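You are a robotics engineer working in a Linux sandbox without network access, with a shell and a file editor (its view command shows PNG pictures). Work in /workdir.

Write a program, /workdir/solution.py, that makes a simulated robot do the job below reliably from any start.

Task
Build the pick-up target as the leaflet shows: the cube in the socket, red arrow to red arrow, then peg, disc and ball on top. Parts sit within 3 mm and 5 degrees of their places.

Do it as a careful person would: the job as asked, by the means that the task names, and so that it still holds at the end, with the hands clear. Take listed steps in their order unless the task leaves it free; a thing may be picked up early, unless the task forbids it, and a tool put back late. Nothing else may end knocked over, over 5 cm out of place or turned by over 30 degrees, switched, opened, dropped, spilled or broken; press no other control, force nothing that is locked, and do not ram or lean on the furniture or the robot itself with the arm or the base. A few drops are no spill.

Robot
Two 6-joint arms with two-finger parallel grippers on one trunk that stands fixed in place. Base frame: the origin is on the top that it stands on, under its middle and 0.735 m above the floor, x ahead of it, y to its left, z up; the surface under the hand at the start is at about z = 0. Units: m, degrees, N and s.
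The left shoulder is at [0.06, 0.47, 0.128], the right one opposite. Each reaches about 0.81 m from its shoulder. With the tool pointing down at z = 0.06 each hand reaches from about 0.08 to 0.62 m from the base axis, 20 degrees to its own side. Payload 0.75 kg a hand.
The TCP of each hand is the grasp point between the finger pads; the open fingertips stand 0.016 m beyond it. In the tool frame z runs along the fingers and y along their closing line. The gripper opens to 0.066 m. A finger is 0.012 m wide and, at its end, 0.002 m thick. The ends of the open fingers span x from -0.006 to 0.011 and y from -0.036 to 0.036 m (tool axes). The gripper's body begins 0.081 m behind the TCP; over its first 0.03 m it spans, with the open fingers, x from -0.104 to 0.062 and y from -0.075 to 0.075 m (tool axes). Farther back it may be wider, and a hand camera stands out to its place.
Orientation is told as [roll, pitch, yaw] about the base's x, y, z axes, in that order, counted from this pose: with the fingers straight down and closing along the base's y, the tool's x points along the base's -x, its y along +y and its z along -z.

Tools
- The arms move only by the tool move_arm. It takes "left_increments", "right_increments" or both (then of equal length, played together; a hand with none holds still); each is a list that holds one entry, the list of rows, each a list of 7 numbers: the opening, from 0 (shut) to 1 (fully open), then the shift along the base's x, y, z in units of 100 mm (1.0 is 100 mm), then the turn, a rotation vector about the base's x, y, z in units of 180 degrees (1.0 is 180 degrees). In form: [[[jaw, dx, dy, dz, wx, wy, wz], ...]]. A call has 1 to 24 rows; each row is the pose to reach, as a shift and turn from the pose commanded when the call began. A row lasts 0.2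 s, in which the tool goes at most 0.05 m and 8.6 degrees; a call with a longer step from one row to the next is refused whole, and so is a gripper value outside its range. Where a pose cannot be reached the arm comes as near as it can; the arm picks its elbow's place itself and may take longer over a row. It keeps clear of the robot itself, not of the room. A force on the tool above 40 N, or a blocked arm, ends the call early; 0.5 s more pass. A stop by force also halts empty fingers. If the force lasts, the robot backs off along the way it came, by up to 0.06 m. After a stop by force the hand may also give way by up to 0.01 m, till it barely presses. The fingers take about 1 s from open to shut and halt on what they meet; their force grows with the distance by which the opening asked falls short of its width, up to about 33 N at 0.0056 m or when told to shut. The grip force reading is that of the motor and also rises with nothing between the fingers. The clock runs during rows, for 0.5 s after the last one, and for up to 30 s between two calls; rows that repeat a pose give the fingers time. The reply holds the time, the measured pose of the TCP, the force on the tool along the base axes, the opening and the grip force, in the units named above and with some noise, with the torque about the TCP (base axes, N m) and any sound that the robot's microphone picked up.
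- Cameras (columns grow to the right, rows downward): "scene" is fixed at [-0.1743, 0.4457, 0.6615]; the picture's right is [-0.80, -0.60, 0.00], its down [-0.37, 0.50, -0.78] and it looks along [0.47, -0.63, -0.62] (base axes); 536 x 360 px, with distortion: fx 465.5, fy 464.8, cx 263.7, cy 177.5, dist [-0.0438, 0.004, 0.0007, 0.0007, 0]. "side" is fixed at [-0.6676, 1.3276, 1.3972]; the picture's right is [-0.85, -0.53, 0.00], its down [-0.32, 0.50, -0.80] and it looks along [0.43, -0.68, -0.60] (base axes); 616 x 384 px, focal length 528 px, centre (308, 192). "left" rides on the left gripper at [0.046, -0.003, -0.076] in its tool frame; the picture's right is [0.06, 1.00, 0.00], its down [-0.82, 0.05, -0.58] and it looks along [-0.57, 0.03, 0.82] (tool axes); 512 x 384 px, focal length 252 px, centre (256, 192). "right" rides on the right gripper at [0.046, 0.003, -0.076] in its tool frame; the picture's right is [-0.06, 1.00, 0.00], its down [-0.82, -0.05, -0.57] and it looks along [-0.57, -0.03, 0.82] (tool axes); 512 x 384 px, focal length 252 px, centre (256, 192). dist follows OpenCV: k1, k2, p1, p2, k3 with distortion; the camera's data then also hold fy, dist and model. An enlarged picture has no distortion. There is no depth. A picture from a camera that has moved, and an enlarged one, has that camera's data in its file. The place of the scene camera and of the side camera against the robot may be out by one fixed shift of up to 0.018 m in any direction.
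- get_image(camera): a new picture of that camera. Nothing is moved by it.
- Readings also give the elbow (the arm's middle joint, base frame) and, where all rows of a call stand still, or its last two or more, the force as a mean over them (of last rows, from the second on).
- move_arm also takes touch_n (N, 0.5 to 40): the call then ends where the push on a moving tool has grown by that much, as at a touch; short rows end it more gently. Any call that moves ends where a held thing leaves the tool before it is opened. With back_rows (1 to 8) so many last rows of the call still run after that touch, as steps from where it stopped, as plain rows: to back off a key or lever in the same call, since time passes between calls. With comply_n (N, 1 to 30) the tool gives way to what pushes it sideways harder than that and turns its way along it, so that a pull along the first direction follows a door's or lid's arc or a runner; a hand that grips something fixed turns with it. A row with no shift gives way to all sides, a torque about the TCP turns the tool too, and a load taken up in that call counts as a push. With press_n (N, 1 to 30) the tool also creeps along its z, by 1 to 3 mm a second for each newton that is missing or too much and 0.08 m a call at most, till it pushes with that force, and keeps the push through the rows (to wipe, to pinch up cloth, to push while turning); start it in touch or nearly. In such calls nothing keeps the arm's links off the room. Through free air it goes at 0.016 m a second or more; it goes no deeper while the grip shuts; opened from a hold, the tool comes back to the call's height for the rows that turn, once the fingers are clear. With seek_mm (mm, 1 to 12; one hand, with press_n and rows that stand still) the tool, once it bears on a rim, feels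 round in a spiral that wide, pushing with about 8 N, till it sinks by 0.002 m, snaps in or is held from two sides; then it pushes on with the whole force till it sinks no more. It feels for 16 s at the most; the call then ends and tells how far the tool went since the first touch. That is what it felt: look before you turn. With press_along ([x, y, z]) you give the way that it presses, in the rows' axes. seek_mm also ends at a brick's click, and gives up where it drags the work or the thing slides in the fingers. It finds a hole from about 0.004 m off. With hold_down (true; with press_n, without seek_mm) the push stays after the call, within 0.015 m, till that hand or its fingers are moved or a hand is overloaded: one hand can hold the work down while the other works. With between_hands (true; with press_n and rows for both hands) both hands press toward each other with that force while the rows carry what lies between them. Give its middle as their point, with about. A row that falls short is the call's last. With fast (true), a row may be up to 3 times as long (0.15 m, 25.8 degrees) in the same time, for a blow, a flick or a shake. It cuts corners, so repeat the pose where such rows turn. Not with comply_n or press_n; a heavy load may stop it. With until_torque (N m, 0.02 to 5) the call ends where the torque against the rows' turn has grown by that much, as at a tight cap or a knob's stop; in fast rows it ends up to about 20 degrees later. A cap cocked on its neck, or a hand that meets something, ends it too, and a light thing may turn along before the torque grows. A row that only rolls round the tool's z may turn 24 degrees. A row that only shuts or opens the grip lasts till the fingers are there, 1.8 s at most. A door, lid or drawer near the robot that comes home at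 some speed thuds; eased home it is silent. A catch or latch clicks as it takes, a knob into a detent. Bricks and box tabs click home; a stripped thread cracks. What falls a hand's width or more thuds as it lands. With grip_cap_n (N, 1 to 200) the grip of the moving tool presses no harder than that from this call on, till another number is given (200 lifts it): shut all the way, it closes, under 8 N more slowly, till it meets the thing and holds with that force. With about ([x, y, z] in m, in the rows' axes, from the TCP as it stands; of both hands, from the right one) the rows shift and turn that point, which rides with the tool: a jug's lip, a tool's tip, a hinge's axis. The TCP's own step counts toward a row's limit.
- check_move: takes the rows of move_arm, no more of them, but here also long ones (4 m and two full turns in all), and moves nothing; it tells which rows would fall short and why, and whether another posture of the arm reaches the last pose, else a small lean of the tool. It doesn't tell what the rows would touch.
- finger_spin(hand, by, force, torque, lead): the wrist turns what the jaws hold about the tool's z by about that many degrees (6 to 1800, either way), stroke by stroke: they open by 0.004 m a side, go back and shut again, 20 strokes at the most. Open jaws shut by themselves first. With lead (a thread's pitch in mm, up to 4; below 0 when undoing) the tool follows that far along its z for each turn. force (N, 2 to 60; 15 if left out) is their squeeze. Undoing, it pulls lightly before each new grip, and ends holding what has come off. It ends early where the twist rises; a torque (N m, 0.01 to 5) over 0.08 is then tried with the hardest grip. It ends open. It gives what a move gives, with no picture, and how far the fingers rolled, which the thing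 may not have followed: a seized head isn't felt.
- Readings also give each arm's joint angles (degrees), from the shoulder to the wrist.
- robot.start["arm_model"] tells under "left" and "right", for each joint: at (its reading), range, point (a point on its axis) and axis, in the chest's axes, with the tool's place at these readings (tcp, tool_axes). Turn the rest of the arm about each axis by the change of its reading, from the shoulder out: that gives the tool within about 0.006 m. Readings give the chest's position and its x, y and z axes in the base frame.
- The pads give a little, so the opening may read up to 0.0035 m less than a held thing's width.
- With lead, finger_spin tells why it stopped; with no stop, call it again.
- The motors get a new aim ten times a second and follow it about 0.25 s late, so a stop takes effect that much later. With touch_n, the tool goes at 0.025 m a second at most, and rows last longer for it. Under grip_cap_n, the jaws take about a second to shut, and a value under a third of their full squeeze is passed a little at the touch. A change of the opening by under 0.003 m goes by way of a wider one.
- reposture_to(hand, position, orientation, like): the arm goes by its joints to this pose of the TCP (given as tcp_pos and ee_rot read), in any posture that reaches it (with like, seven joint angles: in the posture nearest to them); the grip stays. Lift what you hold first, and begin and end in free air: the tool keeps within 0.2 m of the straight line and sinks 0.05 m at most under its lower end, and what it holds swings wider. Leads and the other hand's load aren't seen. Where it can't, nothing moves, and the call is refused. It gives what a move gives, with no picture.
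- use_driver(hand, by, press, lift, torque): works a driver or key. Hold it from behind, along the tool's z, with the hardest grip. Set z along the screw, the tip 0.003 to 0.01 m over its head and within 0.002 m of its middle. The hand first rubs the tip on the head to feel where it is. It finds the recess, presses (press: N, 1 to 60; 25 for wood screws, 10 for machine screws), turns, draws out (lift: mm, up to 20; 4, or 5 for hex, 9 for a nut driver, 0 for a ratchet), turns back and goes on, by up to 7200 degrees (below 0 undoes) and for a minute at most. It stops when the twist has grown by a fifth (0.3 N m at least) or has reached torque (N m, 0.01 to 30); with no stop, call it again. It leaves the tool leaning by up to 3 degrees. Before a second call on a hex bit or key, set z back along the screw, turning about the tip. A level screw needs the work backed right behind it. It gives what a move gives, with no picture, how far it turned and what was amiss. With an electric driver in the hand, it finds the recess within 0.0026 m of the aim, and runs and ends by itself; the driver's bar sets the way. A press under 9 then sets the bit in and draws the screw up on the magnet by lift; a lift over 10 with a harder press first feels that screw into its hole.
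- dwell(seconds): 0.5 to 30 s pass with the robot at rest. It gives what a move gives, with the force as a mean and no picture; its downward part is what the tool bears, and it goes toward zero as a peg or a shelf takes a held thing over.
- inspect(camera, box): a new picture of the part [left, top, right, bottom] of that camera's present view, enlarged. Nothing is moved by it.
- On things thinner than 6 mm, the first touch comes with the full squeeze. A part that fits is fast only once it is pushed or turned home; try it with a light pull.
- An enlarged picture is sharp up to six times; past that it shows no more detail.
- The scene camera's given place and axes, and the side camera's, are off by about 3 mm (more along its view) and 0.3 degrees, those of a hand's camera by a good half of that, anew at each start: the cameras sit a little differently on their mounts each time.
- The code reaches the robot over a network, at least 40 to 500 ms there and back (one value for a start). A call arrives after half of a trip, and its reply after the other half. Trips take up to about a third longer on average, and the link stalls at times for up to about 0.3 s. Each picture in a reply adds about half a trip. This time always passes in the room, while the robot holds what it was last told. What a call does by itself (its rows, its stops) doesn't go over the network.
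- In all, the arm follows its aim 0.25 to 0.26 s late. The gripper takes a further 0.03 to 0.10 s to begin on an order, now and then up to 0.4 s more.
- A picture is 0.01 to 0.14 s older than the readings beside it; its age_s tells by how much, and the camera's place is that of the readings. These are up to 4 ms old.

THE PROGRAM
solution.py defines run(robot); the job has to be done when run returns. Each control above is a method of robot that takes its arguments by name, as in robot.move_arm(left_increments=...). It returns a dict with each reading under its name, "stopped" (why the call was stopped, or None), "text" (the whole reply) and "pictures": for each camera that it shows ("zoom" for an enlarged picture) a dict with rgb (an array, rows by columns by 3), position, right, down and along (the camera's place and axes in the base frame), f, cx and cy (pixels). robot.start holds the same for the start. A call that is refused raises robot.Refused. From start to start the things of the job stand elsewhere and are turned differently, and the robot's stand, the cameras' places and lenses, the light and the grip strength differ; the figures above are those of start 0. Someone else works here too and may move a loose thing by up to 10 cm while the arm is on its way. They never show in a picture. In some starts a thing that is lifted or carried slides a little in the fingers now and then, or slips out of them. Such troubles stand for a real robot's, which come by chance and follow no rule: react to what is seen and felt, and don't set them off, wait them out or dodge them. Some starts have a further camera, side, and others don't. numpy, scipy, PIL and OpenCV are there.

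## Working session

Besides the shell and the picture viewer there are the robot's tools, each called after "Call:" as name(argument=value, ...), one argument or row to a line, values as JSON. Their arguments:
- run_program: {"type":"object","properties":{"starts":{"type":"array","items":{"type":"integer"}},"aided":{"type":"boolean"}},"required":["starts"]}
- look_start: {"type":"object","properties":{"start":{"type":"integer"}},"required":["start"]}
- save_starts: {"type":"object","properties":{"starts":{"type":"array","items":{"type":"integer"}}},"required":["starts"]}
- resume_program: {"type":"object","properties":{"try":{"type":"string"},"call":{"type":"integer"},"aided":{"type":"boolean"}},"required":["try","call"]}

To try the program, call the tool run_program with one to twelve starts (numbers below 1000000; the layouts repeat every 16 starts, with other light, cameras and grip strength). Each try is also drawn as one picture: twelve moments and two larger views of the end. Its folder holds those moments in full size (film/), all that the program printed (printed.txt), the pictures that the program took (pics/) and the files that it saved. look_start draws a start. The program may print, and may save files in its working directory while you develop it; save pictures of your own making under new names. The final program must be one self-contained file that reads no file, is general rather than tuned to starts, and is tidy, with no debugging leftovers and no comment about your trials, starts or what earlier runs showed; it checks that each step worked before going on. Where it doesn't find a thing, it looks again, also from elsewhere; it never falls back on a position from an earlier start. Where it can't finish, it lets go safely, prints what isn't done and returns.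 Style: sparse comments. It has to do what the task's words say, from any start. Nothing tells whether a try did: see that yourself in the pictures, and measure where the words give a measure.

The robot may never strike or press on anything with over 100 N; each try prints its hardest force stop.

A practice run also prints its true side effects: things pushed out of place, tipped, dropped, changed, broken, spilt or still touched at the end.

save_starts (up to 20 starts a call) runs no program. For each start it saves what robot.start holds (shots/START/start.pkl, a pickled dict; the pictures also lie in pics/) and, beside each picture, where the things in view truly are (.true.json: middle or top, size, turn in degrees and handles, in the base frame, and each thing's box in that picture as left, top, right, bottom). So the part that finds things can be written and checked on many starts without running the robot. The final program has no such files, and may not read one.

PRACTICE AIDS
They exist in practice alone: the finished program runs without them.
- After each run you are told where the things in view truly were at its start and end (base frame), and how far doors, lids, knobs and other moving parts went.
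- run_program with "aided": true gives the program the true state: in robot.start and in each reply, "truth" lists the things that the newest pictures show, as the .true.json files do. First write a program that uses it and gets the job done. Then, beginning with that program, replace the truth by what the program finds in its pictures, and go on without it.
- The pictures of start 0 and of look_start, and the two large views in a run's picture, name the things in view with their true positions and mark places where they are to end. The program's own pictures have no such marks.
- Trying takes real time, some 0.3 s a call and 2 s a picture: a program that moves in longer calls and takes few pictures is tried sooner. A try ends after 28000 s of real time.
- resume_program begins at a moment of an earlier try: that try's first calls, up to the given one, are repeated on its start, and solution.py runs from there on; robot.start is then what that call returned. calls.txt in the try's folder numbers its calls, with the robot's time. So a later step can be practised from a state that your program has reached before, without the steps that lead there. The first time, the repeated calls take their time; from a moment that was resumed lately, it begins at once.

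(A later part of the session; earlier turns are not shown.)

View /workdir/v/t50001.png

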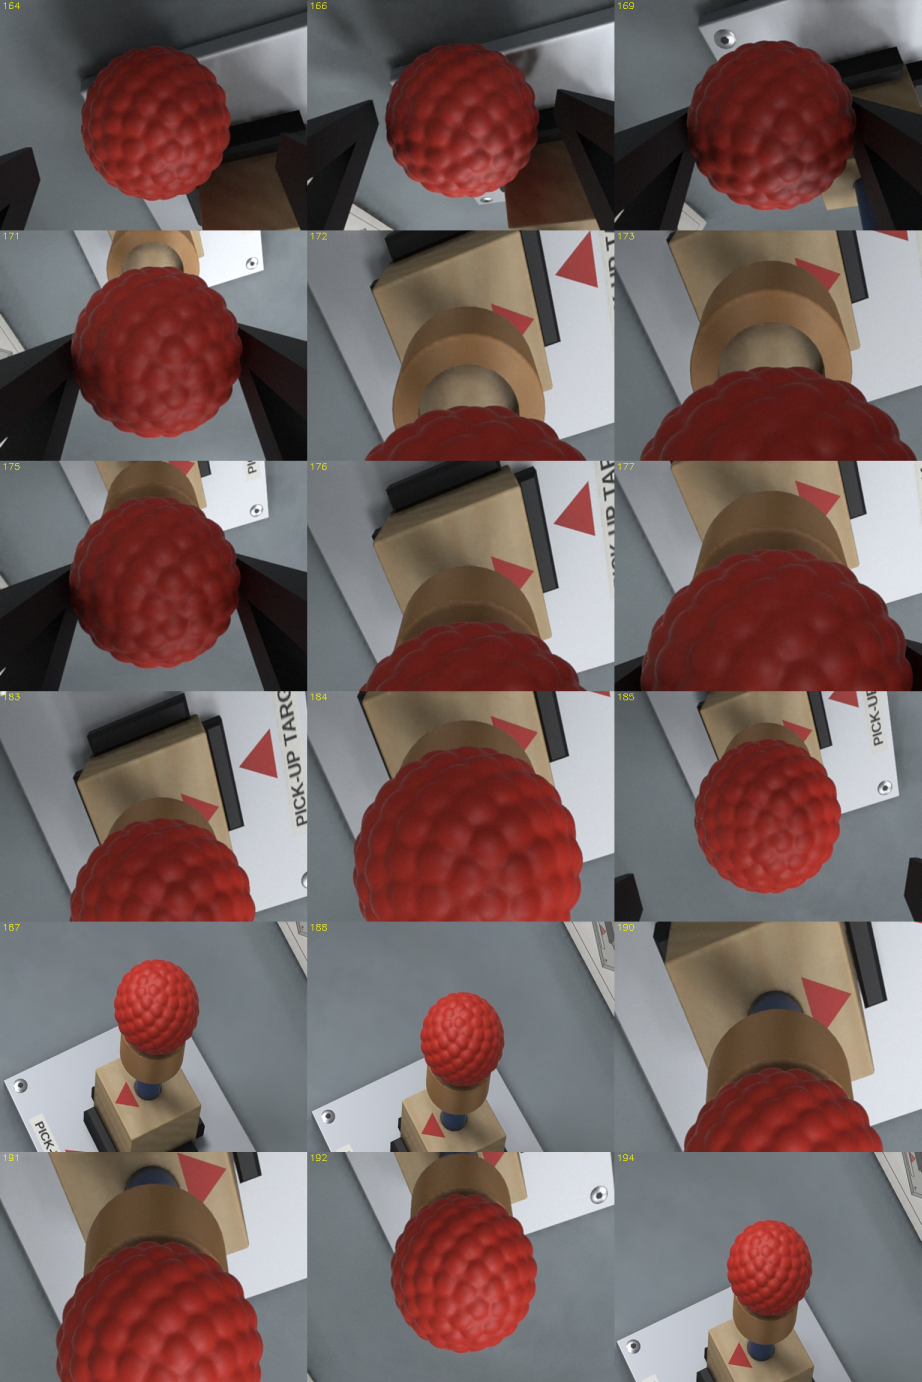

